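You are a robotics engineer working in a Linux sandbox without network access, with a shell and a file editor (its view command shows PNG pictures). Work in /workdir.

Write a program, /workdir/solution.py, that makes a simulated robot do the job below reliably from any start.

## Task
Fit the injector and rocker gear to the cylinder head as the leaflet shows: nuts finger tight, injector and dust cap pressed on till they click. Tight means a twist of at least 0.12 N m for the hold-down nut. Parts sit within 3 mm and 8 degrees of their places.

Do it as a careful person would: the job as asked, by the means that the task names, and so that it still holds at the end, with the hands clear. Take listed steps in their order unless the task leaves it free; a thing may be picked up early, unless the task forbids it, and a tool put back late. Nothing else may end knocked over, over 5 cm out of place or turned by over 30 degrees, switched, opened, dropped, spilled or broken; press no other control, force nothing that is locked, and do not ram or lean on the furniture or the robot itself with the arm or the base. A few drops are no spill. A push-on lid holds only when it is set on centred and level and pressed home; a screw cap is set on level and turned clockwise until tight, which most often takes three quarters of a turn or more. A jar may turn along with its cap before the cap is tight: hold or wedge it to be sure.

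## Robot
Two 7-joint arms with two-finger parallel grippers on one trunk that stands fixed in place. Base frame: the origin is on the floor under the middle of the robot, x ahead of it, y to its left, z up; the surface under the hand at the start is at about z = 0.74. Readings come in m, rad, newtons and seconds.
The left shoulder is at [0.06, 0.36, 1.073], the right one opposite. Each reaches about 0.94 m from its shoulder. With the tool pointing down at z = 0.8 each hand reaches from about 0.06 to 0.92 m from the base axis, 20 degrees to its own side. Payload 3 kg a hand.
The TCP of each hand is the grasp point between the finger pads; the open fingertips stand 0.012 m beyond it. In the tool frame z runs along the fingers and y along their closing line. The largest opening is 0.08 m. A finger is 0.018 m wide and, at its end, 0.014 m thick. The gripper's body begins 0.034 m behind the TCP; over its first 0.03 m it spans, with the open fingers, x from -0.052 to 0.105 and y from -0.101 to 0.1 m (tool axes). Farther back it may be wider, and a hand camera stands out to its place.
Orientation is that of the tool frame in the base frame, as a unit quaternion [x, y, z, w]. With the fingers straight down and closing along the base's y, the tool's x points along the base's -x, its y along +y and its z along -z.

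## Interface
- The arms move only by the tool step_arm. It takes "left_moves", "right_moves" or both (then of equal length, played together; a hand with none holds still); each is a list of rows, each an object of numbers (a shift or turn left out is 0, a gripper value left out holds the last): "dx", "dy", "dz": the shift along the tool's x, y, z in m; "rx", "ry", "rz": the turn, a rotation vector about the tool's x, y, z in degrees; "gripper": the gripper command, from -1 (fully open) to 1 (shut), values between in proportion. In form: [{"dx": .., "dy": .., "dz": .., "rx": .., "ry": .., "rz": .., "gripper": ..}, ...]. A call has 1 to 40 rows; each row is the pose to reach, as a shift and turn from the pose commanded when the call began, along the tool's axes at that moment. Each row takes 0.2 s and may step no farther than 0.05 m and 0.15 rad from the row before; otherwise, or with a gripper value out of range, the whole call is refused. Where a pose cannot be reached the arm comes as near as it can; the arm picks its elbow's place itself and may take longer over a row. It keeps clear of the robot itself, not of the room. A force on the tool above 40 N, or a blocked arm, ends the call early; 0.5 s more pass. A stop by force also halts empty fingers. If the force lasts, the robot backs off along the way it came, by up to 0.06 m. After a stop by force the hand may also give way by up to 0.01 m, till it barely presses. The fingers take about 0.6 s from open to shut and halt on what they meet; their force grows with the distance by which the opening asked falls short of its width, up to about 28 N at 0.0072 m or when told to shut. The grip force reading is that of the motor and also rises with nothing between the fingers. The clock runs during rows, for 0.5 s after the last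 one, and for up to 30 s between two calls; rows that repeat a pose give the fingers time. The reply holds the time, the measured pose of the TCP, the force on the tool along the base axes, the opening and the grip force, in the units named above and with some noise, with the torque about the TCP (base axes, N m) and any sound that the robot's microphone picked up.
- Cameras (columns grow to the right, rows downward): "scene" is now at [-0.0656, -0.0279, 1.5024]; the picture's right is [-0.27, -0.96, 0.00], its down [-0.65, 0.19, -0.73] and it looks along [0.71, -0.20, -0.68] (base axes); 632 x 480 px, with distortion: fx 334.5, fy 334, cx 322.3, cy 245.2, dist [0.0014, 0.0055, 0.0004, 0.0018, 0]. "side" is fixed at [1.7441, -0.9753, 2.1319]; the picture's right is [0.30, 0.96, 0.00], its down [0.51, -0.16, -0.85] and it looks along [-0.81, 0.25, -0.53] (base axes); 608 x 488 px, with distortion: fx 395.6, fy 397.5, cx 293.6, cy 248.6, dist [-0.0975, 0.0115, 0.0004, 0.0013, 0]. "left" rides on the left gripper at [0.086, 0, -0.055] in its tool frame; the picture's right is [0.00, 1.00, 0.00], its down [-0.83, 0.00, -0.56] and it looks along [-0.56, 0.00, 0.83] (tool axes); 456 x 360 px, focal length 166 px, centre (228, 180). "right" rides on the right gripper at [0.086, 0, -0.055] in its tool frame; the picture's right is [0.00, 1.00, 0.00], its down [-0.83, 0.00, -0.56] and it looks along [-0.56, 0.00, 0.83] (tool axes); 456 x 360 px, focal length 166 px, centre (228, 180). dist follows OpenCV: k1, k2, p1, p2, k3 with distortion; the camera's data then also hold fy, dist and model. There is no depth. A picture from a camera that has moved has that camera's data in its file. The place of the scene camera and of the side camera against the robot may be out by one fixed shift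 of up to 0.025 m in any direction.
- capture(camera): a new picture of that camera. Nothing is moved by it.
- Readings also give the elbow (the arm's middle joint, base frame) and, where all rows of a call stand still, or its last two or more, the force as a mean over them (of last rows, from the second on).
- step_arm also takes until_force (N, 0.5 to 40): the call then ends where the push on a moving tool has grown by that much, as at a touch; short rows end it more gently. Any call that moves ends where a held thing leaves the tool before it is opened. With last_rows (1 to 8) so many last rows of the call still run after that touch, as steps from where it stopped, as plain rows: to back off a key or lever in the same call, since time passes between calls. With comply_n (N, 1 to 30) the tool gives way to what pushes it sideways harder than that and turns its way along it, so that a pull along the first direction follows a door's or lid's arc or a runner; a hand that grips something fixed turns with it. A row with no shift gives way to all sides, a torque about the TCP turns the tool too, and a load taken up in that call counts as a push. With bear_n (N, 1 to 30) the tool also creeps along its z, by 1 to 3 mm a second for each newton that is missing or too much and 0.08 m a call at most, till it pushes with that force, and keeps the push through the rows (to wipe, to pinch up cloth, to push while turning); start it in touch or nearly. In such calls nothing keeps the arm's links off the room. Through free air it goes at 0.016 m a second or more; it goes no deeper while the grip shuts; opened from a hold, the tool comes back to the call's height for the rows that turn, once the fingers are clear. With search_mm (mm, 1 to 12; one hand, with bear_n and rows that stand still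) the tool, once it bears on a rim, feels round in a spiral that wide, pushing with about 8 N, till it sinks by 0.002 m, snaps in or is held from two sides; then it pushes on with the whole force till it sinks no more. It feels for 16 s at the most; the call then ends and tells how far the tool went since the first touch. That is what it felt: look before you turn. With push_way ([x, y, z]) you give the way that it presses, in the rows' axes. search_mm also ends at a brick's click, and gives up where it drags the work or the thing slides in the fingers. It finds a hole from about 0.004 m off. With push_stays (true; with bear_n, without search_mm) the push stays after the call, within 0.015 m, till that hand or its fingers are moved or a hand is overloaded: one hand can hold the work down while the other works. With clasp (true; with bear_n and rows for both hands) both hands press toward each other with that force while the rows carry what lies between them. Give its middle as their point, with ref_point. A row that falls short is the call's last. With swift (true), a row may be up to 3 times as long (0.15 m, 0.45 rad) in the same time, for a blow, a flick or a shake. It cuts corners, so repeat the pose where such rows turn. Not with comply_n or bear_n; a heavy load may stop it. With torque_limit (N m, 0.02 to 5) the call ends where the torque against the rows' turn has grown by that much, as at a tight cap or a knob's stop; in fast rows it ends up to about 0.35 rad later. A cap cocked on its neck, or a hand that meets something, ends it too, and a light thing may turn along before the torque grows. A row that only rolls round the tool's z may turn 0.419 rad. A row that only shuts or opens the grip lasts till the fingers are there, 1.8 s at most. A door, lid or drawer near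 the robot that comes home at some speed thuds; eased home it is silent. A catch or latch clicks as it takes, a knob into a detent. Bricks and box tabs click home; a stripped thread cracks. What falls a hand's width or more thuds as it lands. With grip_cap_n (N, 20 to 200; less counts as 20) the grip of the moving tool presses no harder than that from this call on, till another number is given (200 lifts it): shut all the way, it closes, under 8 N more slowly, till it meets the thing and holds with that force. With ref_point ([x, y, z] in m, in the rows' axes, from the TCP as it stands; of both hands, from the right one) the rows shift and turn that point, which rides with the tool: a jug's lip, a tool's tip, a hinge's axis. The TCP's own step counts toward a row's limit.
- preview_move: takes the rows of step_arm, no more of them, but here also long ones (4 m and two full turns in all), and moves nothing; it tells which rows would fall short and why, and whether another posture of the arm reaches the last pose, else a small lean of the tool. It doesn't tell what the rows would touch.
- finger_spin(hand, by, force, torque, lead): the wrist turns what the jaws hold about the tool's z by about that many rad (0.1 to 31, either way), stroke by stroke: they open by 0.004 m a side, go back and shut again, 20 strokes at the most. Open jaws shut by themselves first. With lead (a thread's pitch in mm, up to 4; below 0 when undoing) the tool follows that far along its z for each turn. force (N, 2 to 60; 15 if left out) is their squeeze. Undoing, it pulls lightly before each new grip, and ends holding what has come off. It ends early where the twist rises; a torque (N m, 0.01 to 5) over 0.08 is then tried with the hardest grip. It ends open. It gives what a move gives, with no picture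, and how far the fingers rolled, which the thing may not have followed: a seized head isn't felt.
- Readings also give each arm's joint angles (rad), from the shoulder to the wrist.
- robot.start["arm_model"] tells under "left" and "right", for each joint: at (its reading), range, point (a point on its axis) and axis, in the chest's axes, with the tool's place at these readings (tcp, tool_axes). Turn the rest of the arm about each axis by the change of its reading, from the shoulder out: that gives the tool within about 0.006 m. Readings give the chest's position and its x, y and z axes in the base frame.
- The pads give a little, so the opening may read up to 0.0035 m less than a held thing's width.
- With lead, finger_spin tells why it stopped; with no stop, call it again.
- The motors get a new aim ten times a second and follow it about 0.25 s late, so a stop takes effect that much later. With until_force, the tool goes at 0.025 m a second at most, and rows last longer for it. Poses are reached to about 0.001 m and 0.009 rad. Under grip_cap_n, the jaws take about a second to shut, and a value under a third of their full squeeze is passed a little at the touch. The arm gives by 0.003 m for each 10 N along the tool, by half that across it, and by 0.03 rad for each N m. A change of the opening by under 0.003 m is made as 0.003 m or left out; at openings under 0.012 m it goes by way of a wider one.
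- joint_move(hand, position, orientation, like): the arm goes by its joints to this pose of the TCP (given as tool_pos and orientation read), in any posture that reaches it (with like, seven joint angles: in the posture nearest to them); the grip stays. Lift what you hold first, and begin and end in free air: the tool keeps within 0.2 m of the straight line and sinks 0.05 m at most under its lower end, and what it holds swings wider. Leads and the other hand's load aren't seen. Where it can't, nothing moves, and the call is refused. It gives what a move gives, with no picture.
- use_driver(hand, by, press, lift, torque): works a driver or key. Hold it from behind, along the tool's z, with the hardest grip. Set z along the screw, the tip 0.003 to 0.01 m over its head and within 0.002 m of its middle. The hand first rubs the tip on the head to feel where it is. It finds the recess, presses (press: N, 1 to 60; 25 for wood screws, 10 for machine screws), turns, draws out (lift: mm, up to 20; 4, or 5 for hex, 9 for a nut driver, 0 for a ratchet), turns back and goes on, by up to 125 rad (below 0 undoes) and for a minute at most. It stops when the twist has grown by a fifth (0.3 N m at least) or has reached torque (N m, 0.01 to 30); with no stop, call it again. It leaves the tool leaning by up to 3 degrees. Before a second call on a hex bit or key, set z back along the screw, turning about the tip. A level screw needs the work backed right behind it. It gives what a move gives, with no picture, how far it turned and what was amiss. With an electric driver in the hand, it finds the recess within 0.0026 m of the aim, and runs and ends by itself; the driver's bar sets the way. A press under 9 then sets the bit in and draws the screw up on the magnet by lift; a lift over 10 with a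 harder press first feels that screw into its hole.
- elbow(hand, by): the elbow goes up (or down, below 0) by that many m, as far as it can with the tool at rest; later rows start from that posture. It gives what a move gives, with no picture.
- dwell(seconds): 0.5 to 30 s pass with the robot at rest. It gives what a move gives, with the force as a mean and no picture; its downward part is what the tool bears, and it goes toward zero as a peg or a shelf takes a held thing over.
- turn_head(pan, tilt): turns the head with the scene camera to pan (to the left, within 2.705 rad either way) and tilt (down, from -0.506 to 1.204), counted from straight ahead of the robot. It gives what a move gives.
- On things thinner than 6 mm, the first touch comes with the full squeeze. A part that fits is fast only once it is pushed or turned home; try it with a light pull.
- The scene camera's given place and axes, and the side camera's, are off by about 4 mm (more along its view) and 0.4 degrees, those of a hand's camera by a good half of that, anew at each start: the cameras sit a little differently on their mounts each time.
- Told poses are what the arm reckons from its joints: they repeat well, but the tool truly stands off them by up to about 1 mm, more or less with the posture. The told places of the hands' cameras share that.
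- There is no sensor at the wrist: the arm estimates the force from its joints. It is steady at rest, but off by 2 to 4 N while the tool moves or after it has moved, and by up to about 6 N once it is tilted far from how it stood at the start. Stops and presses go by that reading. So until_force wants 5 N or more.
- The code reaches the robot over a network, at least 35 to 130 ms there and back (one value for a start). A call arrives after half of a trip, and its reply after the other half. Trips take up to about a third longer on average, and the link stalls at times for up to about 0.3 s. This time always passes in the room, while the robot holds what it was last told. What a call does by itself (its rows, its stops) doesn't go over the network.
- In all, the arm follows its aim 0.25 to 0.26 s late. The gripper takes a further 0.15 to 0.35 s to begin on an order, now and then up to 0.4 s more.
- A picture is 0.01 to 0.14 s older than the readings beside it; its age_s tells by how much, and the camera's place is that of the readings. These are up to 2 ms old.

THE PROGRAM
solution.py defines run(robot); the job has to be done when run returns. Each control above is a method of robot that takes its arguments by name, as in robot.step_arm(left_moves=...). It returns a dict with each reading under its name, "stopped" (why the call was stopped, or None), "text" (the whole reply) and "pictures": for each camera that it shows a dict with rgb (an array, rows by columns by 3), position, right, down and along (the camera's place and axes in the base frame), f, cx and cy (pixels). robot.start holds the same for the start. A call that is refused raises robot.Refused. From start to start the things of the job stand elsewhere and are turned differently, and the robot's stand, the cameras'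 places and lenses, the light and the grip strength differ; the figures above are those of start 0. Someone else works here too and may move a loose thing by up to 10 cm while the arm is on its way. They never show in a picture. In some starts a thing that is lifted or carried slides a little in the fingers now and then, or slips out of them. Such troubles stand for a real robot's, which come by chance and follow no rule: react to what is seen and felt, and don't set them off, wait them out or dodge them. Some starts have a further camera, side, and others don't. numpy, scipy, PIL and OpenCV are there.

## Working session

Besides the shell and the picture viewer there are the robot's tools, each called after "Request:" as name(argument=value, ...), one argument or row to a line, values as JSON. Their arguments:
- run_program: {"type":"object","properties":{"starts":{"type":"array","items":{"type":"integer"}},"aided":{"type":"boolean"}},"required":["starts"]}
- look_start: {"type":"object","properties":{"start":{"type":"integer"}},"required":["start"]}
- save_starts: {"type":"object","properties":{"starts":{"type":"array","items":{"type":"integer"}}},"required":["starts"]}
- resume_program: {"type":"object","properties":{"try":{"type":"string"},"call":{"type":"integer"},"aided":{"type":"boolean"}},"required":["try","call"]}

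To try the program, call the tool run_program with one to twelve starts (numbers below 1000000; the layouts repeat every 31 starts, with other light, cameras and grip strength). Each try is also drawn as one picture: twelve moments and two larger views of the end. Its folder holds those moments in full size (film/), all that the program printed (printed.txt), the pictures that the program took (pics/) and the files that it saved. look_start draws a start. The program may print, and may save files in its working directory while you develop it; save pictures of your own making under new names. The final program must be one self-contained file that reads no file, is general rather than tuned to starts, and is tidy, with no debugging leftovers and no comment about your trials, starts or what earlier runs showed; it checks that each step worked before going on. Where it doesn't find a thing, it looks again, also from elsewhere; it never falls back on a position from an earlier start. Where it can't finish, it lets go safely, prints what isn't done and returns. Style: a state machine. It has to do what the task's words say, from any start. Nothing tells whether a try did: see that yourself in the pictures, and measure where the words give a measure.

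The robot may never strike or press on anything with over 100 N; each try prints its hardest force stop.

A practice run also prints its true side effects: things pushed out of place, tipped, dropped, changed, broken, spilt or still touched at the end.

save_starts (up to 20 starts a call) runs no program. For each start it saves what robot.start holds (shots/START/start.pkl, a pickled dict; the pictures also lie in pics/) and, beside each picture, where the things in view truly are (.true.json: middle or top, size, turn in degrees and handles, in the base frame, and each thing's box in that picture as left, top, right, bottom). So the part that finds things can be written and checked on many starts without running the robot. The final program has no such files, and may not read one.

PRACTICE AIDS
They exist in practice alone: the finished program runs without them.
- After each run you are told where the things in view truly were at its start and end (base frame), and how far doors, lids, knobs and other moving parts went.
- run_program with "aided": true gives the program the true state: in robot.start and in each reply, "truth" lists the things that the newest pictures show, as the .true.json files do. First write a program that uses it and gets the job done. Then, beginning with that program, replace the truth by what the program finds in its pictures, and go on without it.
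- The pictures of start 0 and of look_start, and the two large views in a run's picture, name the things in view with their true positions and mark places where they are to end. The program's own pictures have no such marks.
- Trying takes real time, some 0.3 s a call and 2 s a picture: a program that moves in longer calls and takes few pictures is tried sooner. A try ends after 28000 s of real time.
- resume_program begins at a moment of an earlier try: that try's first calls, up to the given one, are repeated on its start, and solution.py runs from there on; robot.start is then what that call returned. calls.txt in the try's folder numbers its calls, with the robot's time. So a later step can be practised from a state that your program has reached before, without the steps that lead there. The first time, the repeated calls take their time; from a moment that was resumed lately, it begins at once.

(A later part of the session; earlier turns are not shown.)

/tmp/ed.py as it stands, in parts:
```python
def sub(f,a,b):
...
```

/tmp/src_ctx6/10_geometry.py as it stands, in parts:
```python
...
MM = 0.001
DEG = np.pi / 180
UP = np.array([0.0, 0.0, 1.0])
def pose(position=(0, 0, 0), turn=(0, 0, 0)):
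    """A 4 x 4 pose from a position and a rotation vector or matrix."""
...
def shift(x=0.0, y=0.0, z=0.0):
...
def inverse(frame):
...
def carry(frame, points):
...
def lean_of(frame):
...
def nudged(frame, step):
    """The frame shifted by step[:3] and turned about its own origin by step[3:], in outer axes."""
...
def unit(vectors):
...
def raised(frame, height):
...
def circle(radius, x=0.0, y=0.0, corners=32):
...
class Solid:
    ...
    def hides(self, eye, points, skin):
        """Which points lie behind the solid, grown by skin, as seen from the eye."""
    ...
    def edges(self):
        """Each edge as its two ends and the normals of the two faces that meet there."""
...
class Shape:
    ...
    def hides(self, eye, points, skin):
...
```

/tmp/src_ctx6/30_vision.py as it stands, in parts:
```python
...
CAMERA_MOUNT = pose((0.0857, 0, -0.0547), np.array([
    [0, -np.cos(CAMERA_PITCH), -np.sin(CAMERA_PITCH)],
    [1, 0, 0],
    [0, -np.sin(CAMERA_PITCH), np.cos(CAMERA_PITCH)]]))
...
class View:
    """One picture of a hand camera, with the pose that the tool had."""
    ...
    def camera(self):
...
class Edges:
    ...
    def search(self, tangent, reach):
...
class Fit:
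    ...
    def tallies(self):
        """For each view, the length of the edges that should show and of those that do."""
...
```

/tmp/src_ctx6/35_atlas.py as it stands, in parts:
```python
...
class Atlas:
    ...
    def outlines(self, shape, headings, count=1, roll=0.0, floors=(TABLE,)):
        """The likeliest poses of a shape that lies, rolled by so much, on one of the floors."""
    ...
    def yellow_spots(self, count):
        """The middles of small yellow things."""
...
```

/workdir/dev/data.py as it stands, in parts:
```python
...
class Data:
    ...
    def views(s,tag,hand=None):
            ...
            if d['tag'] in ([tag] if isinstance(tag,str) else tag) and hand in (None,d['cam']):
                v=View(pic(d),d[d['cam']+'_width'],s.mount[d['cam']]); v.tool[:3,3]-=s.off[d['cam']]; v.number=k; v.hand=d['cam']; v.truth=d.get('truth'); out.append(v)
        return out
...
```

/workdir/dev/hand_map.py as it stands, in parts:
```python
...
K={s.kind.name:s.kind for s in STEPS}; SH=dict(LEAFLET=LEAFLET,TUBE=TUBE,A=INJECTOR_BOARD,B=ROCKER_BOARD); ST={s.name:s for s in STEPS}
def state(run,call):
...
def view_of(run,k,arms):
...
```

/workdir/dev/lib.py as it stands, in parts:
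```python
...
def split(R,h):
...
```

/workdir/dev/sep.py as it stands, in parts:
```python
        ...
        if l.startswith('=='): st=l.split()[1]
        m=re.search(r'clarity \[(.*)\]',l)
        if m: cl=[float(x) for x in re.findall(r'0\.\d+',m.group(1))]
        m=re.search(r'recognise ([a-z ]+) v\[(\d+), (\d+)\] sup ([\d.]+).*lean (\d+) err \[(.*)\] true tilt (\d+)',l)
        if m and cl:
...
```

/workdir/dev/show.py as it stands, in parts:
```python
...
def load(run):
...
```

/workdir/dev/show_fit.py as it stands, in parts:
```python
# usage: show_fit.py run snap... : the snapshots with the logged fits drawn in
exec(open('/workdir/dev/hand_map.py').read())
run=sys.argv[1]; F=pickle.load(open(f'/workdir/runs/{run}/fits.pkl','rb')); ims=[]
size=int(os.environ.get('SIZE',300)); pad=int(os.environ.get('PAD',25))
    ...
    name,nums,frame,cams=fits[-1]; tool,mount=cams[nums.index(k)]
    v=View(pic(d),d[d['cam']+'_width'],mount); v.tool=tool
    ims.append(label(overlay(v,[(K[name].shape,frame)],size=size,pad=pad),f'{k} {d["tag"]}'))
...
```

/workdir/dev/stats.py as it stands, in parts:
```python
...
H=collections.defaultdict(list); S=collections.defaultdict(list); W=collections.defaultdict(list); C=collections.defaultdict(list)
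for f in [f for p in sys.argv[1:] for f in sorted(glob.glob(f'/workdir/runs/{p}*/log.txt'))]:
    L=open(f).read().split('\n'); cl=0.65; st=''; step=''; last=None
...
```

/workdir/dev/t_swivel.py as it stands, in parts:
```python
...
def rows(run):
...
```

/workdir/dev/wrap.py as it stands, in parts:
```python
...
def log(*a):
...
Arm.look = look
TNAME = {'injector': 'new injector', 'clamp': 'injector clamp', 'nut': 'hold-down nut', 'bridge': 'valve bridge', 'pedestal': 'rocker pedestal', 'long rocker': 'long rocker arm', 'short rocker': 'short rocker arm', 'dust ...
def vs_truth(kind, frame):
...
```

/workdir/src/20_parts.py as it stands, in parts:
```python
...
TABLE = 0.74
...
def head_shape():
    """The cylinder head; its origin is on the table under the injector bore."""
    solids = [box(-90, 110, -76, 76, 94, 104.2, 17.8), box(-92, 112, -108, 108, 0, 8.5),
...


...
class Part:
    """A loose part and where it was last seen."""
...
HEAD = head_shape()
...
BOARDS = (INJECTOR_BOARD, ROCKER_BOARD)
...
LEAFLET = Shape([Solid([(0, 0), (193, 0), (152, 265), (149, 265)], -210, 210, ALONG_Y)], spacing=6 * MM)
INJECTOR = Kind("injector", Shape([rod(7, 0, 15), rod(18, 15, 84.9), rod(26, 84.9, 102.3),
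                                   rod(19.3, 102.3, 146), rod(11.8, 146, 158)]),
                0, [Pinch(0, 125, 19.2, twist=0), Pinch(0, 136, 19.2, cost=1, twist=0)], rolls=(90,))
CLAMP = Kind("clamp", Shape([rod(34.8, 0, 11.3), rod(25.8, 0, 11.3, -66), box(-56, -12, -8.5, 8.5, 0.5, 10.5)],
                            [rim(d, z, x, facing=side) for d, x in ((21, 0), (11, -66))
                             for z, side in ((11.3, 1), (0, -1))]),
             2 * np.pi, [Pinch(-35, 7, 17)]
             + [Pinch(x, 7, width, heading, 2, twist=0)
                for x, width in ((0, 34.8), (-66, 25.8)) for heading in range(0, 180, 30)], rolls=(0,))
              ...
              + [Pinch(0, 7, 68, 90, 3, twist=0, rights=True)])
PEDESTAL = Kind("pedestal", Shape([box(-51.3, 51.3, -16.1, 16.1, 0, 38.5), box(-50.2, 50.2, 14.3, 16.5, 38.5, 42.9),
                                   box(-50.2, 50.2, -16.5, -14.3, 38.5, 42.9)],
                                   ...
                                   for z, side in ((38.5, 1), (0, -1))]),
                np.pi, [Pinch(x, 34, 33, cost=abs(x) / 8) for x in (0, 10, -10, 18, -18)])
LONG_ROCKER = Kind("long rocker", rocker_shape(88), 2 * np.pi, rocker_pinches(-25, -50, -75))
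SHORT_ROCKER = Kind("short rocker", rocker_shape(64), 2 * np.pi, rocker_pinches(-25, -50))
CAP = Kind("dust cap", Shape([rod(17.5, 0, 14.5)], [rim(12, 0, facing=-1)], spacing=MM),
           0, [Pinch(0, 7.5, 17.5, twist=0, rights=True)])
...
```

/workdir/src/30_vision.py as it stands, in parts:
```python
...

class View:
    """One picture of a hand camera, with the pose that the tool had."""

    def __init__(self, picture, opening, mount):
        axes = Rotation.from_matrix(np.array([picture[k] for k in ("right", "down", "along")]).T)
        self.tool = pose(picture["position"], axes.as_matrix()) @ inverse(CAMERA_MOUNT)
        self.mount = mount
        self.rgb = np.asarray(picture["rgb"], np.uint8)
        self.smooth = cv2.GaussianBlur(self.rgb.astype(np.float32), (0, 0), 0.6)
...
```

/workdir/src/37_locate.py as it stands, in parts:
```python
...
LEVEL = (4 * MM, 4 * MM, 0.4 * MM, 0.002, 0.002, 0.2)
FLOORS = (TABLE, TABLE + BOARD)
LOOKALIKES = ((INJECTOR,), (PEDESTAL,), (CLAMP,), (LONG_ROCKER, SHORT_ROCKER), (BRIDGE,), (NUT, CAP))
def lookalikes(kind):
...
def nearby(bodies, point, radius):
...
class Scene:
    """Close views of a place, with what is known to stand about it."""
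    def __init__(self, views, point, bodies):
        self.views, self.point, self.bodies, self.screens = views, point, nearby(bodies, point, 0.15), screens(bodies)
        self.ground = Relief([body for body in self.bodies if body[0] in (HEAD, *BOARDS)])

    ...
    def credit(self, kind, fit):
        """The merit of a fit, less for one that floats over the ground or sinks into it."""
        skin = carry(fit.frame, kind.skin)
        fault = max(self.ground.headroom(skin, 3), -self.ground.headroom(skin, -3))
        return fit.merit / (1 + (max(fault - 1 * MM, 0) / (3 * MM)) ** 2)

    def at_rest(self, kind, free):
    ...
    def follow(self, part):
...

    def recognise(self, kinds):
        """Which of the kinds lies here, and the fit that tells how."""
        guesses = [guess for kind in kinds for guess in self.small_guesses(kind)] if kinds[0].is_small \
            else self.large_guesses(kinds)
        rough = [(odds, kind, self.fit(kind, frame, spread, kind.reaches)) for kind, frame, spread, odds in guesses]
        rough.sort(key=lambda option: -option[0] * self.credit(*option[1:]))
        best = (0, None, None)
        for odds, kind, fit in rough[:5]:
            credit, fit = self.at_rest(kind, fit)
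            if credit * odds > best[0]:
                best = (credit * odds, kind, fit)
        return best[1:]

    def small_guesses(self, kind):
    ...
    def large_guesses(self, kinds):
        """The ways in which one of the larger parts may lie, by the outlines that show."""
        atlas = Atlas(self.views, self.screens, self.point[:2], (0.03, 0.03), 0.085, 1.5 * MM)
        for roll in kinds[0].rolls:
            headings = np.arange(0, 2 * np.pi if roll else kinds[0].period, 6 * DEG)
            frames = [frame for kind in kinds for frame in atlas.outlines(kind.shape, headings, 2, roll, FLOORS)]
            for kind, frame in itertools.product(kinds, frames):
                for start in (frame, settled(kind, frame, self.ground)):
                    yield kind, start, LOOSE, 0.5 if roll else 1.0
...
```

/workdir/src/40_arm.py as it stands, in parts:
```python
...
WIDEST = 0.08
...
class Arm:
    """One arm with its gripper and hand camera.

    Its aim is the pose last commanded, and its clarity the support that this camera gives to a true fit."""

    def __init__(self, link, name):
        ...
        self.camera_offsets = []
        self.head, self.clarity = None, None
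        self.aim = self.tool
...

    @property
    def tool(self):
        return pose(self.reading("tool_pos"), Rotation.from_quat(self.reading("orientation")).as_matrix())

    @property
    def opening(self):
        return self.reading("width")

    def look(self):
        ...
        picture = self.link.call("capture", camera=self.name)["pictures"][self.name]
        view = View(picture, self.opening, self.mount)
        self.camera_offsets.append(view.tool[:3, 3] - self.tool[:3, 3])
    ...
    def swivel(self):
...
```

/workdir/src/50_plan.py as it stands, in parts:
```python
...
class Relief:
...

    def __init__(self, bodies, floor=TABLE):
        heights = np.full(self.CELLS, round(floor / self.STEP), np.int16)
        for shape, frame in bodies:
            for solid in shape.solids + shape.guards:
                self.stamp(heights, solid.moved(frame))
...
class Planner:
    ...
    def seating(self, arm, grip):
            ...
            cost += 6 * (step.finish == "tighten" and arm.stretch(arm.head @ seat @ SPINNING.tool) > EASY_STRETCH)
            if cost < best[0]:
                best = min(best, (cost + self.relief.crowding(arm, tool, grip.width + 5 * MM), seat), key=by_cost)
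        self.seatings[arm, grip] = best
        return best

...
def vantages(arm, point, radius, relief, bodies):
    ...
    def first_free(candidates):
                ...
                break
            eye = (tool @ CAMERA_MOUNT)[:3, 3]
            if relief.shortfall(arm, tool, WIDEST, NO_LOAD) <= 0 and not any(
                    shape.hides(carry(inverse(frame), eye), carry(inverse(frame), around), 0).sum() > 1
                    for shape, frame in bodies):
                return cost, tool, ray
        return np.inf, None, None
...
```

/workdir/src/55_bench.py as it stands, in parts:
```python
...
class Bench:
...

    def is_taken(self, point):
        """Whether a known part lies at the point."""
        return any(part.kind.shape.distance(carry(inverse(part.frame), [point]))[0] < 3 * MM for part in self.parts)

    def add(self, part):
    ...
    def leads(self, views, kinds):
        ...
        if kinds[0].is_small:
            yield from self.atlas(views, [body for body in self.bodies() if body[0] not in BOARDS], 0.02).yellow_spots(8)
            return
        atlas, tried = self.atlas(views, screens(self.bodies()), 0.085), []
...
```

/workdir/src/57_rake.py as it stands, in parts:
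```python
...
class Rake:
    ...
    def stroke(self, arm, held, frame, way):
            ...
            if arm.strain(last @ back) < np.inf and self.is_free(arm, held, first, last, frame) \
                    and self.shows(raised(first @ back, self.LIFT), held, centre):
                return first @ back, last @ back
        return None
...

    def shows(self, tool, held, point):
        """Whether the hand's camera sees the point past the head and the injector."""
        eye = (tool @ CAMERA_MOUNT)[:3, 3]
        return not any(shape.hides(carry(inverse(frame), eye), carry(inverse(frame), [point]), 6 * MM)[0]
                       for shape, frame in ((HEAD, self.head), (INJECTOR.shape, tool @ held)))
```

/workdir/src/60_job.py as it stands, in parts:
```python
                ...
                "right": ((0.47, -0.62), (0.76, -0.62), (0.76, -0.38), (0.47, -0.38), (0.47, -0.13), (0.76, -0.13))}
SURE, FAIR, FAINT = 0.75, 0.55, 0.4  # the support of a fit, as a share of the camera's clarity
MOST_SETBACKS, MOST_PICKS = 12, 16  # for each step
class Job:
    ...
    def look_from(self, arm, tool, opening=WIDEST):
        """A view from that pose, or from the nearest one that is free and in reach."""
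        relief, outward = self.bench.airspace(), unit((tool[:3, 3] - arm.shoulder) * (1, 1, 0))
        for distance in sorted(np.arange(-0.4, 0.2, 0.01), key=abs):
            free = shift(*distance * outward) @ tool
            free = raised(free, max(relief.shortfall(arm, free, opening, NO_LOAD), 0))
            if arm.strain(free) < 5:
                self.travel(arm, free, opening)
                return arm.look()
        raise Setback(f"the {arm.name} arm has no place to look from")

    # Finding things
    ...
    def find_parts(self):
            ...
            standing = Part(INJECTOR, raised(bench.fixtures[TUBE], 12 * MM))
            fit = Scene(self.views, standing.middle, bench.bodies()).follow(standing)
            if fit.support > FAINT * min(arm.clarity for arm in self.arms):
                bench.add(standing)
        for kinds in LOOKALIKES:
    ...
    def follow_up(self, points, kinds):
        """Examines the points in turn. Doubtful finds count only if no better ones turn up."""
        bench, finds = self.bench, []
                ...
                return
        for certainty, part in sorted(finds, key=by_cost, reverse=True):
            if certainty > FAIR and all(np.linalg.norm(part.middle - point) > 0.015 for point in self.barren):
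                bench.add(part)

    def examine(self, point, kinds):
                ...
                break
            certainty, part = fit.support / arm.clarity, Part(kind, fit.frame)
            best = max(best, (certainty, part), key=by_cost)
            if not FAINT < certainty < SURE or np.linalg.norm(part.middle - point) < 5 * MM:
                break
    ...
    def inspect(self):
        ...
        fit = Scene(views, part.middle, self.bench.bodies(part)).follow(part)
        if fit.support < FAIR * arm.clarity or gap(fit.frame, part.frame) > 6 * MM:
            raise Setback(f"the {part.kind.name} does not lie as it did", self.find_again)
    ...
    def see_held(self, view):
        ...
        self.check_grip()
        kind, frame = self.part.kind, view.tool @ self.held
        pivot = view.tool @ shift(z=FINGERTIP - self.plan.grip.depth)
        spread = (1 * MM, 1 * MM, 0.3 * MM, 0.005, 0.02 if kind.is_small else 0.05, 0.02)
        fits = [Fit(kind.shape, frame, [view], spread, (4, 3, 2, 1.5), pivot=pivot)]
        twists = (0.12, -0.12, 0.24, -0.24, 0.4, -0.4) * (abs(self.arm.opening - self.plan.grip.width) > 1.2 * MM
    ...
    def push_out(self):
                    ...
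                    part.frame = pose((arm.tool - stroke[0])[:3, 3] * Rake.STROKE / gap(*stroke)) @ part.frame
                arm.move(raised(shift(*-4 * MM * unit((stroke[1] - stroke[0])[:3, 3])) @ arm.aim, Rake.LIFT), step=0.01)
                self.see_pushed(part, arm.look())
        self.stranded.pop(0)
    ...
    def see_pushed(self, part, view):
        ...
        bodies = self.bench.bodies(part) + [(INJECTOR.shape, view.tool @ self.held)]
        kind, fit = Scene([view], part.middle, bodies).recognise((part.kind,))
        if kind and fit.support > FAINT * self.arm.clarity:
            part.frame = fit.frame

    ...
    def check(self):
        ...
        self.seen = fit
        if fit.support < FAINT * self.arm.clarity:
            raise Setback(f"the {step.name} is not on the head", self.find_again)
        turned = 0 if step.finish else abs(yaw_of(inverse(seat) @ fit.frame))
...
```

View /workdir/view/a.png

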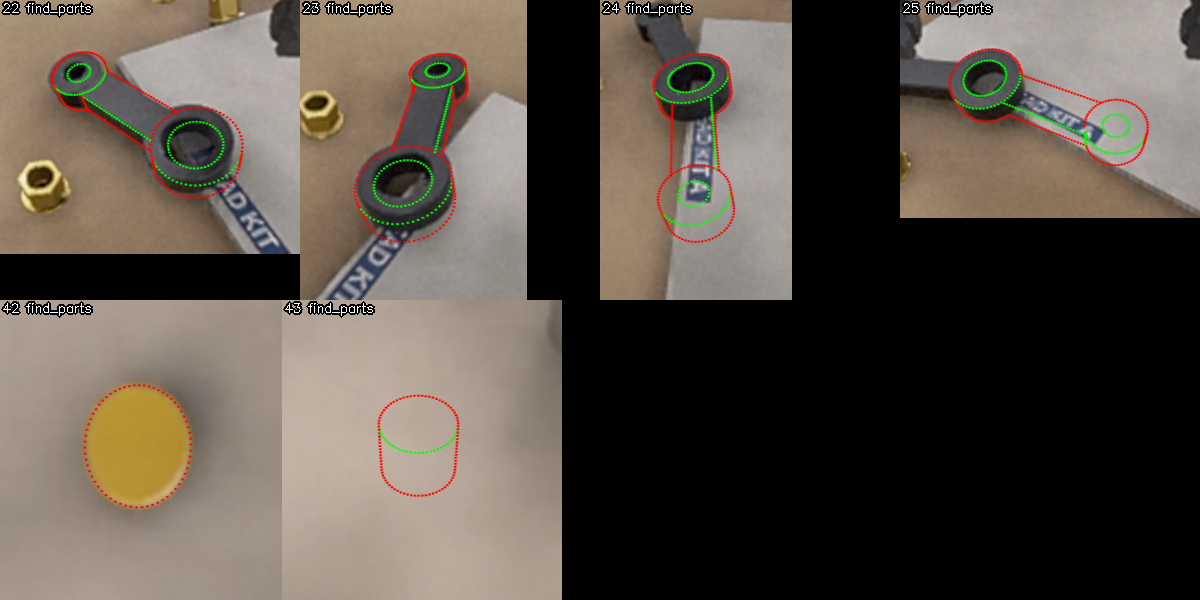

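```bash
cd /workdir && cp -r src /tmp/src_ctx7 && cat /tmp/ed.py && cat > /tmp/e1.py <<'E'
exec(open('/tmp/ed.py').read())
# clarity travels with the view
sub('30_vision.py','''    """One picture of a hand camera, with the pose that the tool had."""

    def __init__(self, picture, opening, mount):''','''    """One picture of a hand camera, with the tool's pose. Clarity is the support that it gives to a true fit."""

    def __init__(self, picture, opening, mount, clarity=0.65):''')
sub('30_vision.py','''        self.mount = mount
''','''        self.mount, self.clarity = mount, clarity
''')
sub('30_vision.py','''    @property
    def merit(self):
        """The length of the edges that show, less a share of all those that should."""
        return self.tallies.sum(0) @ (-0.3, 1)''','''    @property
    def certainty(self):
        return self.support / self.views[0].clarity

    @property
    def merit(self):
        """The length of the edges that show, less a share of all those that should."""
        return self.tallies.sum(0) @ (-0.4 * self.views[0].clarity, 1)''')
sub('40_arm.py','''    """One arm with its gripper and hand camera.

    Its aim is the pose last commanded, and its clarity the support that this camera gives to a true fit."""''','''    """One arm with its gripper and hand camera. Its aim is the pose last commanded."""''')
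sub('40_arm.py','self.head, self.clarity = None, None','self.head, self.clarity = None, 0.65')
sub('40_arm.py','View(picture, self.opening, self.mount)','View(picture, self.opening, self.mount, self.clarity)')
sub('30_vision.py','clarity=0.65','clarity')
# scene
sub('50_plan.py','''    def __init__(self, bodies, floor=TABLE):''','''    def __init__(self, bodies, floor=TABLE, guarded=True):''')
sub('50_plan.py','shape.solids + shape.guards:','shape.solids + shape.guards * guarded:')
sub('37_locate.py','''Relief([body for body in self.bodies if body[0] in (HEAD, *BOARDS)])''','''Relief([body for body in self.bodies if body[0] in (HEAD, LEAFLET, *BOARDS)], guarded=False)''')
sub('37_locate.py','''        """The merit of a fit, less for one that floats over the ground or sinks into it."""
        skin = carry(fit.frame, kind.skin)
        fault = max(self.ground.headroom(skin, 3), -self.ground.headroom(skin, -3))
        return fit.merit / (1 + (max(fault - 1 * MM, 0) / (3 * MM)) ** 2)
''','''        """The merit of a fit; less if it floats over the ground or sinks into it, none if it is buried."""
        skin = carry(fit.frame, kind.skin)
        floating, sinking = self.ground.headroom(skin, 3), -self.ground.headroom(skin, -3)
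        fault = max(floating, sinking, 1 * MM) - 1 * MM
        return min(fit.merit, fit.merit * (sinking < 15 * MM) / (1 + (fault / (3 * MM)) ** 2))
''')
sub('37_locate.py','''    def recognise(self, kinds):
        """Which of the kinds lies here, and the fit that tells how."""
        guesses = [guess for kind in kinds for guess in self.small_guesses(kind)] if kinds[0].is_small \\
            else self.large_guesses(kinds)
        rough = [(odds, kind, self.fit(kind, frame, spread, kind.reaches)) for kind, frame, spread, odds in guesses]
        rough.sort(key=lambda option: -option[0] * self.credit(*option[1:]))
        best = (0, None, None)
        for odds, kind, fit in rough[:5]:
            credit, fit = self.at_rest(kind, fit)
            if credit * odds > best[0]:
                best = (credit * odds, kind, fit)
        return best[1:]
''','''    def recognise(self, kinds, upright_near=None):
        """Which of the kinds lies here, and the fit that tells how. It may be known to stand near some pose."""
        guesses = [guess for kind in kinds for guess in self.small_guesses(kind)] if kinds[0].is_small \\
            else list(self.large_guesses(kinds))
        if upright_near is not None:
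            guesses = [guess for guess in guesses if lean_of(guess[1]) < 0.1] + [(kinds[0], upright_near, LEVEL, 1.0)]
        rough = [(odds, kind, self.fit(kind, frame, spread, kind.reaches)) for kind, frame, spread, odds in guesses]
        rough.sort(key=lambda option: -option[0] * self.credit(*option[1:]))
        standing = [option for option in rough[5:] if lean_of(option[2].frame) < 0.3]
        best = (0, None, None)
        for odds, kind, fit in rough[:5] + standing[:2]:
            credit, fit = self.at_rest(kind, self.jogged(kind, fit))
            if credit * odds > best[0]:
                best = (credit * odds, kind, fit)
        return best[1:]

    def jogged(self, kind, fit):
        """The best of a fit and of others that start a little off it, since it may hang on the wrong edges."""
        fits = [self.fit(kind, nudged(fit.frame, jog), fit.spread, (3, 2)) for jog in JOGS]
        return max(fit, *fits, key=functools.partial(self.credit, kind))
''')
sub('37_locate.py','''FLOORS = (TABLE''','''JOGS = [np.r_[x, y, 0, 0, 0, 0.04 * (-1) ** k] for k, (x, y) in enumerate(circle(3.5 * MM, corners=6))]
FLOORS = (TABLE''')
sub('20_parts.py','for x in (0, 10, -10, 18, -18)])','for x in (0, 10, -10, 18, -18)], rolls=(0,))')
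E
python3 /tmp/e1.py; sed -i 's/View(pic(d),d\[d\[.cam.\]+._width.\],a.mount)/View(pic(d),d[d["cam"]+"_width"],a.mount,a.clarity)/' dev/hand_map.py; sed -i "s/View(pic(d),d\[d\['cam'\]+'_width'\],mount)/View(pic(d),d[d['cam']+'_width'],mount,0.65)/" dev/show_fit.py;  sed -i "s/s.mount\[d\['cam'\]\]); v.tool/s.mount[d['cam']],0.65); v.tool/" dev/data.py; cat dev/core0.py
cat > dev/t_rec.py <<'E'
# usage: t_rec.py SHARE runprefix... : replays the logged recognitions (all doubtful ones, a share of the good ones)
exec(open('/workdir/dev/hand_map.py').read())
import re,random
random.seed(1); share=float(sys.argv[1])
TN={'injector':'new injector','clamp':'injector clamp','nut':'hold-down nut','bridge':'valve bridge','pedestal':'rocker pedestal','long rocker':'long rocker arm','short rocker':'short rocker arm','dust cap':'dust cap'}
n=0;good=0;t0=time.time()
for f in sorted(sum((glob.glob(f'/workdir/runs/{p}*/log.txt') for p in sys.argv[2:]),[])):
    run=f.split('/')[-2]; call=0; F=pickle.load(open(f'/workdir/runs/{run}/fits.pkl','rb')); cnt=0
    for l in open(f):
        if l.startswith('=='): call=int(re.search(r'#(\d+)',l).group(1))
        m=re.search(r'clarity \[(.*)\]',l)
        if m: cl=[float(x) for x in re.findall(r'0\.\d+',m.group(1))]
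        m=re.search(r'recognise ([a-z ]+) v\[(\d+), (\d+)\] sup ([\d.]+).*lean (\d+) err \[(.*)\] true tilt (\d+)',l)
        if not m: continue
        kind=K[m.group(1)]; nums=[int(m.group(2)),int(m.group(3))]; err=np.array([float(x) for x in m.group(6).split()]); e=np.linalg.norm(err)
        was=e<3 and (abs(int(m.group(5))-int(m.group(7)))<20 or kind is CLAMP)
        if was and float(m.group(4))>0.4 and random.random()>share: continue
        if e>100:
            cnt+=1
            if cnt>4: continue
        frame=[x for x in F if x[1]==nums][0][2]; mid=carry(frame,kind.shape.middle)
        b,arms=state(run,call)
        for a,c in zip(arms,cl): a.clarity=c
        views=[view_of(run,k,arms) for k in nums]
        point=(mid-err*MM if e<70 else mid)+np.array([random.gauss(0,2*MM),random.gauss(0,2*MM),0])
        b.parts=[p for p in b.parts if np.linalg.norm(p.middle-point)>0.02 and (p.kind is not kind or np.linalg.norm(p.middle-point)>0.07)]
        k2,fit=Scene(views,point,nearby(b.bodies(),point,0.25)).recognise(lookalikes(kind))
        txt='nothing'; ok=e>70
        if k2:
            c=carry(fit.frame,k2.shape.middle); T=[t for t in views[-1].d['truth'] if t['name']==TN[k2.name]]
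            t=min(T,key=lambda t:np.linalg.norm(c-t['centre'])) if T else dict(centre=c+1,tilt=0); e2=np.linalg.norm(c-t['centre'])/MM
            ok=e2<3 and (abs(lean_of(fit.frame)/DEG-t['tilt'])<20 or k2 is CLAMP); txt=f"{k2.name} cert {fit.certainty:.2f} err {e2:.1f} lean {lean_of(fit.frame)/DEG:.0f}/{t['tilt']}"
        n+=1; good+=ok
        if not ok or not was or (k2 and fit.certainty<0.6): print('ok ' if ok else 'BAD',run[2:].replace('_start','/'),nums[0],f"was {kind.name} {float(m.group(4))/views[0].clarity:.2f} e={e:.0f} ->",txt,flush=True)
print(good,n,f'{(time.time()-t0)/n:.1f}s each')
E
(python3 dev/t_rec.py 0.15 022 > /tmp/r1.txt 2>&1 &); timeout 570 python3 dev/t_rec.py 0.08 020 > /tmp/r2.txt 2>&1; cat /tmp/r1.txt /tmp/r2.txt
```

```text
def sub(f,a,b):
    f='/workdir/src/'+f if not f.startswith('/') else f
    s=open(f).read(); assert s.count(a)==1,(f,s.count(a),a); open(f,'w').write(s.replace(a,b))
# dev-only: loads the chosen source parts into one namespace
import glob
def load_src(*names):
    src=''.join(open(f).read() for f in sorted(glob.glob('/workdir/src/*.py')) if not names or any(n in f for n in names))
    return src
ok  2/103 164 was long rocker 0.57 e=1 -> long rocker cert 0.54 err 1.6 lean 97/114
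ok  2/103 170 was long rocker 0.59 e=1 -> long rocker cert 0.59 err 0.8 lean 93/95
BAD 2/107 24 was pedestal 0.69 e=707 -> pedestal cert 0.40 err 718.1 lean 14/0
ok  2/107 40 was nut 0.54 e=4 -> nut cert 1.00 err 1.8 lean 0/0
ok  2/107 54 was dust cap 0.54 e=181 -> nut cert 0.97 err 1.7 lean 0/0
ok  2/107 66 was nut 0.51 e=4 -> nut cert 1.00 err 1.7 lean 0/0
ok  2/107 68 was nut 0.56 e=5 -> nut cert 1.04 err 1.7 lean 0/0
BAD 2/110 42 was dust cap 0.77 e=79 -> dust cap cert 0.76 err 78.7 lean 0/0
ok  2/111 24 was clamp 0.56 e=61 -> clamp cert 1.03 err 0.9 lean 11/13
ok  2/111 28 was long rocker 0.62 e=3 -> long rocker cert 0.80 err 0.7 lean 5/5
BAD 2/111 66 was clamp 0.53 e=59 -> clamp cert 0.64 err 31.6 lean 11/13
ok  2/111 68 was clamp 0.53 e=59 -> clamp cert 1.04 err 1.1 lean 12/13
BAD 2/115 30 was short rocker 0.62 e=266 -> short rocker cert 0.76 err 236.3 lean 1/0
ok  2/115 34 was long rocker 0.62 e=3 -> long rocker cert 0.79 err 1.4 lean 2/0
ok  2/115 36 was short rocker 0.46 e=205 -> long rocker cert 0.76 err 2.9 lean 0/0
ok  2/119 22 was pedestal 0.50 e=146 -> nothing
ok  2/119 24 was pedestal 0.58 e=146 -> nothing
ok  2/119 30 was pedestal 0.59 e=145 -> nothing
BAD 2/120 32 was bridge 0.61 e=227 -> bridge cert 0.59 err 234.2 lean 179/0
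BAD 2/120 34 was bridge 0.53 e=236 -> bridge cert 0.46 err 243.9 lean 90/0
BAD 2/120 36 was bridge 0.55 e=196 -> bridge cert 0.48 err 180.0 lean 16/0
BAD 2/120 38 was bridge 0.48 e=228 -> bridge cert 0.53 err 227.4 lean 88/0
ok  2/95 30 was pedestal 0.49 e=133 -> nothing
ok  2/95 32 was pedestal 0.42 e=119 -> nothing
35 43 2.3s each
BAD 0/32 30 was bridge 0.51 e=239 -> bridge cert 0.45 err 229.9 lean 179/8
BAD 0/32 32 was bridge 0.51 e=235 -> bridge cert 0.48 err 226.1 lean 176/8
BAD 0/32 34 was bridge 0.51 e=589 -> bridge cert 0.70 err 575.5 lean 72/0
BAD 0/32 36 was bridge 0.68 e=576 -> bridge cert 0.53 err 584.7 lean 90/0
ok  0/32 125 was nut 0.77 e=4 -> nut cert 1.01 err 1.7 lean 0/0
ok  0/33 22 was pedestal 0.66 e=24 -> pedestal cert 0.72 err 0.8 lean 0/0
ok  0/33 26 was pedestal 0.58 e=23 -> pedestal cert 0.75 err 2.1 lean 0/0
BAD 0/33 30 was pedestal 0.51 e=950 -> pedestal cert 0.43 err 974.1 lean 5/0
ok  0/33 32 was pedestal 0.63 e=954 -> nothing
ok  0/33 34 was pedestal 0.52 e=382 -> nothing
ok  0/33 36 was pedestal 0.49 e=387 -> nothing
ok  0/37 32 was long rocker 0.51 e=60 -> long rocker cert 1.02 err 0.6 lean 5/5
BAD 0/37 36 was bridge 0.87 e=677 -> bridge cert 0.54 err 647.0 lean 0/0
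BAD 0/37 113 was bridge 0.55 e=270 -> bridge cert 0.50 err 268.2 lean 0/0
BAD 0/37 117 was bridge 0.72 e=270 -> bridge cert 0.61 err 269.5 lean 162/0
BAD 0/37 121 was bridge 0.57 e=268 -> bridge cert 0.53 err 256.7 lean 0/0
BAD 0/41 30 was long rocker 0.55 e=724 -> long rocker cert 0.44 err 723.4 lean 93/114
BAD 0/41 36 was long rocker 0.55 e=811 -> long rocker cert 0.54 err 815.8 lean 96/114
BAD 0/41 38 was long rocker 0.56 e=797 -> long rocker cert 0.55 err 790.6 lean 92/114
BAD 0/41 40 was long rocker 0.56 e=807 -> long rocker cert 0.43 err 806.7 lean 94/114
ok  0/41 56 was nut 0.58 e=53 -> nut cert 0.74 err 1.7 lean 0/0
BAD 0/45 24 was pedestal 0.57 e=254 -> pedestal cert 0.47 err 270.2 lean 7/7
BAD 0/45 26 was pedestal 0.64 e=262 -> pedestal cert 0.47 err 291.0 lean 7/7
BAD 0/45 44 was bridge 0.64 e=135 -> bridge cert 0.60 err 144.1 lean 179/0
BAD 0/45 46 was bridge 0.64 e=134 -> bridge cert 0.43 err 129.9 lean 0/0
BAD 0/48 28 was bridge 0.61 e=129 -> bridge cert 0.53 err 110.7 lean 179/0
BAD 0/48 30 was bridge 0.60 e=138 -> bridge cert 0.58 err 121.1 lean 0/0
ok  0/48 32 was bridge 0.60 e=7 -> bridge cert 0.95 err 0.4 lean 0/0
ok  0/48 34 was bridge 0.61 e=6 -> bridge cert 1.01 err 0.2 lean 0/0
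BAD 0/48 38 was bridge 0.60 e=500 -> bridge cert 0.53 err 474.7 lean 6/0
BAD 0/48 40 was bridge 0.57 e=490 -> bridge cert 0.46 err 473.6 lean 0/0
ok  0/48 98 was bridge 0.60 e=6 -> bridge cert 0.97 err 0.3 lean 0/0
ok  0/48 100 was bridge 0.61 e=7 -> bridge cert 0.97 err 0.2 lean 0/0
ok  0/48 110 was bridge 0.58 e=7 -> bridge cert 0.96 err 0.3 lean 0/0
ok  0/48 112 was bridge 0.58 e=7 -> bridge cert 0.99 err 1.2 lean 2/0
ok  0/48 118 was bridge 0.58 e=7 -> bridge cert 1.02 err 0.8 lean 2/0
ok  0/48 120 was bridge 0.60 e=6 -> bridge cert 1.02 err 0.4 lean 1/0
ok  0/48 126 was bridge 0.55 e=7 -> bridge cert 0.99 err 0.7 lean 1/0
ok  0/48 128 was bridge 0.58 e=6 -> bridge cert 1.03 err 0.5 lean 2/0
ok  0/48 134 was bridge 0.57 e=7 -> bridge cert 0.94 err 0.3 lean 0/0
ok  0/48 136 was bridge 0.60 e=6 -> bridge cert 1.02 err 0.6 lean 2/0
ok  0/53 24 was long rocker 0.57 e=5 -> long rocker cert 0.81 err 1.0 lean 1/0
BAD 0/53 38 was nut 0.68 e=4 -> nut cert 0.58 err 4.4 lean 0/27
BAD 0/57 30 was bridge 0.61 e=208 -> bridge cert 0.52 err 187.7 lean 179/0
BAD 0/57 32 was bridge 0.70 e=207 -> bridge cert 0.51 err 179.3 lean 90/0
ok  0/62 22 was pedestal 0.61 e=884 -> nothing
ok  0/62 24 was pedestal 0.50 e=892 -> nothing
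ok  0/62 26 was pedestal 0.60 e=432 -> nothing
ok  0/62 28 was pedestal 0.53 e=455 -> nothing
ok  0/69 102 was short rocker 0.60 e=160 -> nothing
BAD 0/69 114 was long rocker 0.43 e=405 -> long rocker cert 0.40 err 390.6 lean 174/0
BAD 0/69 134 was long rocker 0.48 e=693 -> long rocker cert 0.49 err 700.0 lean 15/0
ok  0/69 136 was long rocker 0.44 e=338 -> nothing
37 63 2.1s each
```

```bash
cd /workdir && i=0; for a in "022_start115 30 31 34 35" "022_start120 32 33 36 37" "020_start32 34 35 36 37"; do python3 dev/show_fit.py $a; cp view/a.png view/p$i.png; i=$((i+1)); done; python3 -c "
from PIL import Image
c=Image.new('RGB',(1200,900))
for i in range(3): c.paste(Image.open(f'view/p{i}.png'),(0,300*i))
c.save('view/a.png')"; grep -E "recognise" runs/022_start115/log.txt | sed -E 's/moved \[[^]]*\]\[[^]]*\] //' | head -12 | cut -c1-140
```

```text
  recognise pedestal v[20, 21] sup 0.63 at [ 763.8 -390.2  745.4] lean 6 err [ 0.1 -0.1 -0.3] true tilt 7 yaw 38.0
  recognise clamp v[22, 23] sup 0.68 at [608.  289.8 748.4] lean 0 err [-0.1 -0.1 -0.1] true tilt 1 yaw -169.0
  recognise long rocker v[24, 25] sup 0.48 at [ 693.6 -254.1  750.9] lean 13 err [-0.3 -0.7  1.8] true tilt 0 yaw -90.0
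  recognise long rocker v[26, 27] sup 0.44 at [ 693.9 -254.4  752.4] lean 14 err [-0.2 -0.9  2.8] true tilt 0 yaw -90.0
  recognise short rocker v[28, 29] sup 0.63 at [ 460.6 -194.2  739.6] lean 0 err [-0.3  0.2 -0.4] true tilt 0 yaw -125.0
  recognise short rocker v[30, 31] sup 0.44 at [ 693.1 -249.8  747.8] lean 0 err [258.6 -63.9   7.8] true tilt 0 yaw -125.0
  recognise long rocker v[32, 33] sup 0.47 at [ 693.7 -253.7  751. ] lean 13 err [-0.3 -0.5  1.7] true tilt 0 yaw -90.0
  recognise long rocker v[34, 35] sup 0.44 at [ 693.8 -254.6  752.5] lean 14 err [-0.3 -1.   2.9] true tilt 0 yaw -90.0
  recognise short rocker v[36, 37] sup 0.33 at [ 658.9 -251.5  749.6] lean 9 err [195.1 -63.4   9.1] true tilt 0 yaw -125.0
  recognise long rocker v[38, 39] sup 0.43 at [ 694.  -254.9  752.5] lean 16 err [-0.2 -0.9  2.6] true tilt 0 yaw -90.0
  recognise long rocker v[40, 41] sup 0.44 at [ 693.9 -254.5  752.5] lean 14 err [-0.2 -0.9  2.8] true tilt 0 yaw -90.0
  recognise bridge v[42, 43] sup 0.65 at [ 482.3 -416.5  740.1] lean 0 err [ 0.3 -0.5  0.2] true tilt 0 yaw 176.0
```

View /workdir/view/a.png

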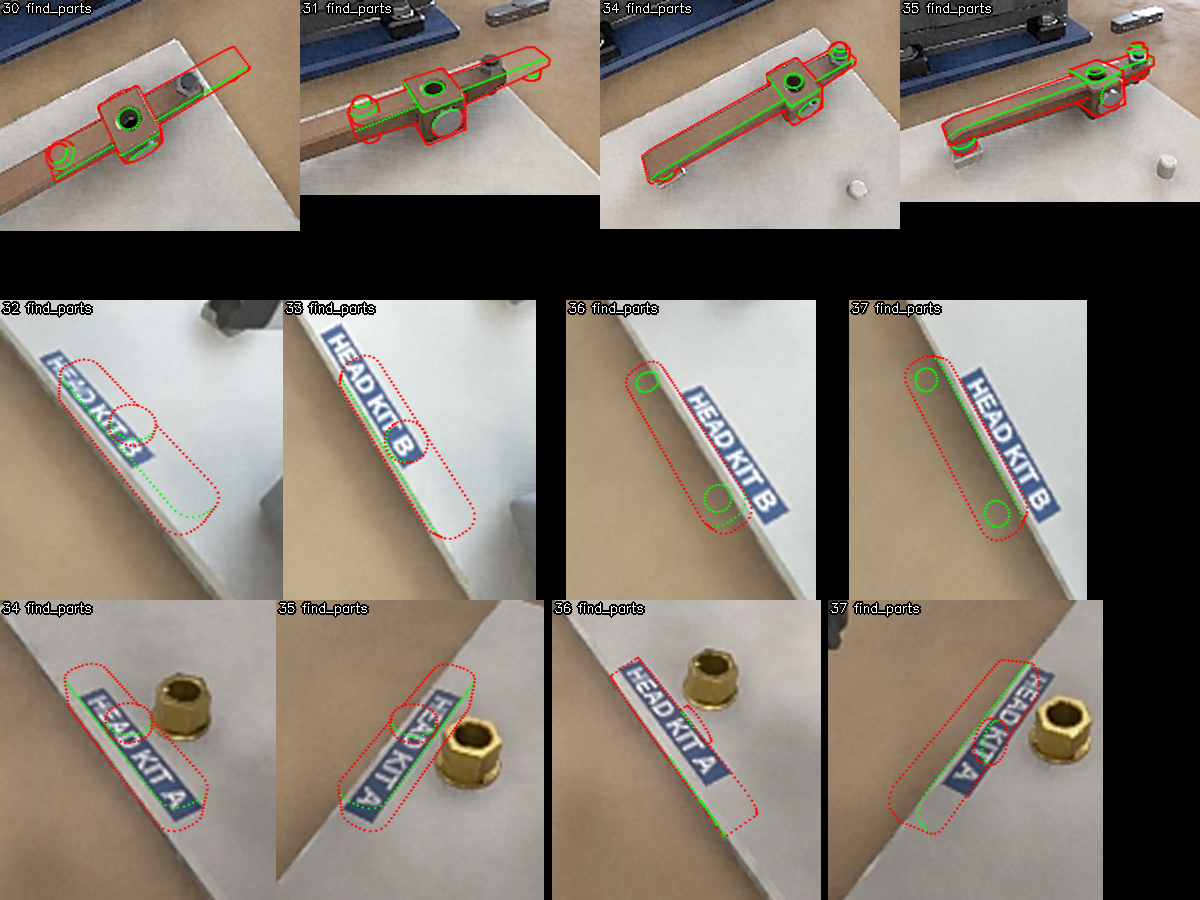

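```bash
cd /workdir && cat > /tmp/e2.py <<'E'
exec(open('/tmp/ed.py').read())
sub('37_locate.py','(0.03, 0.03), 0.085, 1.5 * MM)','(0.05, 0.05), 0.085, 1.5 * MM)')
sub('37_locate.py','''            frames = [frame for kind in kinds for frame in atlas.outlines(kind.shape, headings, 2, roll, FLOORS)]
''','''            frames = [frame for kind in kinds
                      for frame in atlas.outlines(kind.shape, headings, 2 if roll else 3, roll, FLOORS)]
''')
# certainty in the job
sub('60_job.py','''SURE, FAIR, FAINT = 0.75, 0.55, 0.4  # the support of a fit, as a share of the camera's clarity''','''SURE, FAIR, FAINT = 0.75, 0.55, 0.4  # the certainty of a fit''')
sub('60_job.py','''            fit = Scene(self.views, standing.middle, bench.bodies()).follow(standing)
            if fit.support > FAINT * min(arm.clarity for arm in self.arms):
''','''            if Scene(self.views, standing.middle, bench.bodies()).follow(standing).certainty > FAINT:
''')
sub('60_job.py','''        """Examines the points in turn. Doubtful finds count only if no better ones turn up."""''','''        """Examines the points in turn. Doubtful finds count only if no better ones turn up, survey after survey."""''')
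sub('60_job.py','''        for certainty, part in sorted(finds, key=by_cost, reverse=True):
            if certainty > FAIR and all(np.linalg.norm(part.middle - point) > 0.015 for point in self.barren):
''','''        least = np.interp(self.surveys, (0, 1, 2, 3), (FAIR, 0.65, FAIR, 0.47))
        for certainty, part in sorted(finds, key=by_cost, reverse=True):
            if certainty > least and all(np.linalg.norm(part.middle - point) > 0.015 for point in self.barren):
''')
sub('60_job.py','''            certainty, part = fit.support / arm.clarity, Part(kind, fit.frame)
            best = max(best, (certainty, part), key=by_cost)
            if not FAINT < certainty < SURE or''','''            part = Part(kind, fit.frame)
            best = max(best, (fit.certainty, part), key=by_cost)
            if not FAINT < fit.certainty < SURE or''')
sub('60_job.py','''        if fit.support < FAIR * arm.clarity or gap''','''        if fit.certainty < (FAIR if lean_of(part.frame) < 1 else FAINT) or gap''')
sub('60_job.py','''        if fit.support < FAINT * self.arm.clarity:
            raise Setback(f"the {step.name} is not on''','''        if fit.certainty < FAINT:
            raise Setback(f"the {step.name} is not on''')
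# pushing
sub('60_job.py','''                arm.move(raised(shift(*-4 * MM * unit((stroke[1] - stroke[0])[:3, 3])) @ arm.aim, Rake.LIFT), step=0.01)
''','''                arm.move(stroke[0], raised(stroke[0], Rake.LIFT), step=0.015)
''')
sub('60_job.py','''        kind, fit = Scene([view], part.middle, bodies).recognise((part.kind,))
        if kind and fit.support > FAINT * self.arm.clarity:
''','''        kind, fit = Scene([view], part.middle, bodies).recognise((part.kind,), part.frame)
        if kind and fit.certainty > FAIR and not self.bench.is_taken(Part(kind, fit.frame).middle, part):
''')
sub('55_bench.py','''    def is_taken(self, point):
        """Whether a known part lies at the point."""
        return any(part.kind.shape.distance(carry(inverse(part.frame), [point]))[0] < 3 * MM for part in self.parts)
''','''    def is_taken(self, point, but=None):
        """Whether a known part lies at the point."""
        return bool(nearby([(part.kind.shape, part.frame) for part in self.parts if part is not but], point, 3 * MM))
''')
sub('55_bench.py','''            yield from self.atlas(views, [body for body in self.bodies() if body[0] not in BOARDS], 0.02).yellow_spots(8)
''','''            bodies = [body for body in self.bodies() if body[0] not in BOARDS]
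            yield from self.atlas(views, bodies, 0.02).yellow_spots(8)
''')
sub('57_rake.py','''held, centre):
                return first''','''held, [centre, centre + way]):
                return first''')
sub('57_rake.py','''    def shows(self, tool, held, point):
        """Whether the hand's camera sees the point past the head and the injector."""
        eye = (tool @ CAMERA_MOUNT)[:3, 3]
        return not any(shape.hides(carry(inverse(frame), eye), carry(inverse(frame), [point]), 6 * MM)[0]
                       for shape, frame in ((HEAD, self.head), (INJECTOR.shape, tool @ held)))
''','')
sub('57_rake.py','''                    and self.shows(raised(first @ back, self.LIFT), held, [centre, centre + way]):
''','''                    and not hidden(raised(first @ back, self.LIFT), [centre, centre + way], 6 * MM,
                                   [(HEAD, self.head), (INJECTOR.shape, raised(first, self.LIFT))]).any():
''')
sub('30_vision.py','''class View:''','''def hidden(tool, points, skin, bodies):
    """Which of the points lie behind one of the bodies, for the camera on a tool in that pose."""
    eye = (tool @ CAMERA_MOUNT)[:3, 3]
    return sum((shape.hides(carry(inverse(frame), eye), carry(inverse(frame), points), skin)
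                for shape, frame in bodies), np.zeros(len(points))) > 0


class View:''')
sub('50_plan.py','''            eye = (tool @ CAMERA_MOUNT)[:3, 3]
            if relief.shortfall(arm, tool, WIDEST, NO_LOAD) <= 0 and not any(
                    shape.hides(carry(inverse(frame), eye), carry(inverse(frame), around), 0).sum() > 1
                    for shape, frame in bodies):
''','''            if relief.shortfall(arm, tool, WIDEST, NO_LOAD) <= 0 and hidden(tool, around, 0, bodies).sum() < 2:
''')
# a held part behind a stud
sub('60_job.py','''        kind, frame = self.part.kind, view.tool @ self.held
        pivot''','''        kind, frame = self.part.kind, view.tool @ self.held
        if hidden(view.tool, carry(frame, kind.skin), 1 * MM, [(HEAD, self.arm.head)]).mean() > 0.25:
            return
        pivot''')
sub('50_plan.py','''            if cost < best[0]:
                best = min(best, (cost + self.relief''','''            if cost < best[0]:
                over = raised(arm.head @ seat, step.entry + 4 * MM)
                cost += 4 * hidden(over @ grip.tool, carry(over, self.kind.skin), 1 * MM, [(HEAD, arm.head)]).mean()
                best = min(best, (cost + self.relief''')
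# looking
sub('60_job.py','''        """A view from that pose, or from the nearest one that is free and in reach."""
        relief, outward = self.bench.airspace(), unit((tool[:3, 3] - arm.shoulder) * (1, 1, 0))
        for distance in sorted(np.arange(-0.4, 0.2, 0.01), key=abs):
            free = shift(*distance * outward) @ tool
            free = raised(free, max(relief.shortfall(arm, free, opening, NO_LOAD), 0))
            if arm.strain(free) < 5:
                self.travel(arm, free, opening)
                return arm.look()
        raise Setback(f"the {arm.name} arm has no place to look from")
''','''        """A view from that pose, or from one near it that is free and in easy reach."""
        relief, outward, options = self.bench.airspace(), unit((tool[:3, 3] - arm.shoulder) * (1, 1, 0)), []
        for distance in np.arange(-0.4, 0.2, 0.01):
            free = shift(*distance * outward) @ tool
            free = raised(free, max(relief.shortfall(arm, free, opening, NO_LOAD), 0))
            options.append((max(arm.strain(free), 5) + 30 * abs(distance), free))
        cost, free = min(options, key=by_cost)
        if cost == np.inf:
            raise Setback(f"the {arm.name} arm has no place to look from")
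        self.travel(arm, free, opening)
        return arm.look()
''')
E
python3 /tmp/e2.py; cat > dev/t_bend.py <<'E'
exec(open('/workdir/dev/hand_map.py').read())
b,arms=state('022_start107',600); rows=[]
for f in sorted(glob.glob('/workdir/runs/022*/snap_*.pkl'))[::2]:
    d=pickle.load(open(f,'rb')); a=arms[d['cam']=='right']; a.link.readings.update(d); tool=a.tool; q=d[d['cam']+'_joint angles']
    wrist=a.wrist(tool); line,stretch=unit(a.shoulder-wrist),np.linalg.norm(a.shoulder-wrist)
    rise=12*DEG+np.arccos(min((stretch**2+FOREARM**2-UPPER_ARM**2)/(2*stretch*FOREARM),1))
    up=unit(UP-line*line[2]); axis=np.cos(rise)*line+np.sin(rise)*up; inner=np.cos(rise)*-up+np.sin(rise)*line
    rows.append((np.arctan2(tool[:3,2]@inner,-tool[:3,2]@axis),np.arctan2(np.sin(q[5])*np.cos(q[4]),np.cos(q[5])),q[4],q[5],stretch,a.swivel()))
r=np.array(rows); print(len(r),np.percentile(r[:,0]-r[:,1],[1,10,50,90,99])); print(r[np.argsort(r[:,1])[:16]])
E
python3 dev/t_bend.py
```

```text
795 [-0.09 -0.01  0.    0.    0.01]
[[-1.1  -0.81 -2.77  0.84  0.3   1.67]
 [-0.51 -0.51 -0.06 -0.51  0.29  0.03]
 [-0.84 -0.31  2.85  0.33  0.28  0.52]
 [-0.07 -0.07  0.22 -0.07  0.39  0.06]
 [-0.17 -0.01  1.61  0.36  0.29  0.1 ]
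 [-0.01 -0.01  0.15 -0.01  0.43  0.  ]
 [ 0.    0.03  0.59  0.04  0.42  0.03]
 [ 0.05  0.05  0.22  0.05  0.44  0.08]
 [-0.1   0.05  1.44  0.34  0.37  0.04]
 [ 0.05  0.05  0.07  0.05  0.45  0.11]
 [ 0.01  0.05 -0.66  0.07  0.35  0.11]
 [-0.01  0.06 -1.03  0.11  0.32  0.04]
 [-0.03  0.06 -1.18  0.16  0.36  0.2 ]
 [-0.04  0.06  1.34  0.27  0.28  0.09]
 [ 0.06  0.07 -0.46  0.08  0.46  0.08]
 [ 0.01  0.08  0.7   0.1   0.43  0.19]]
```

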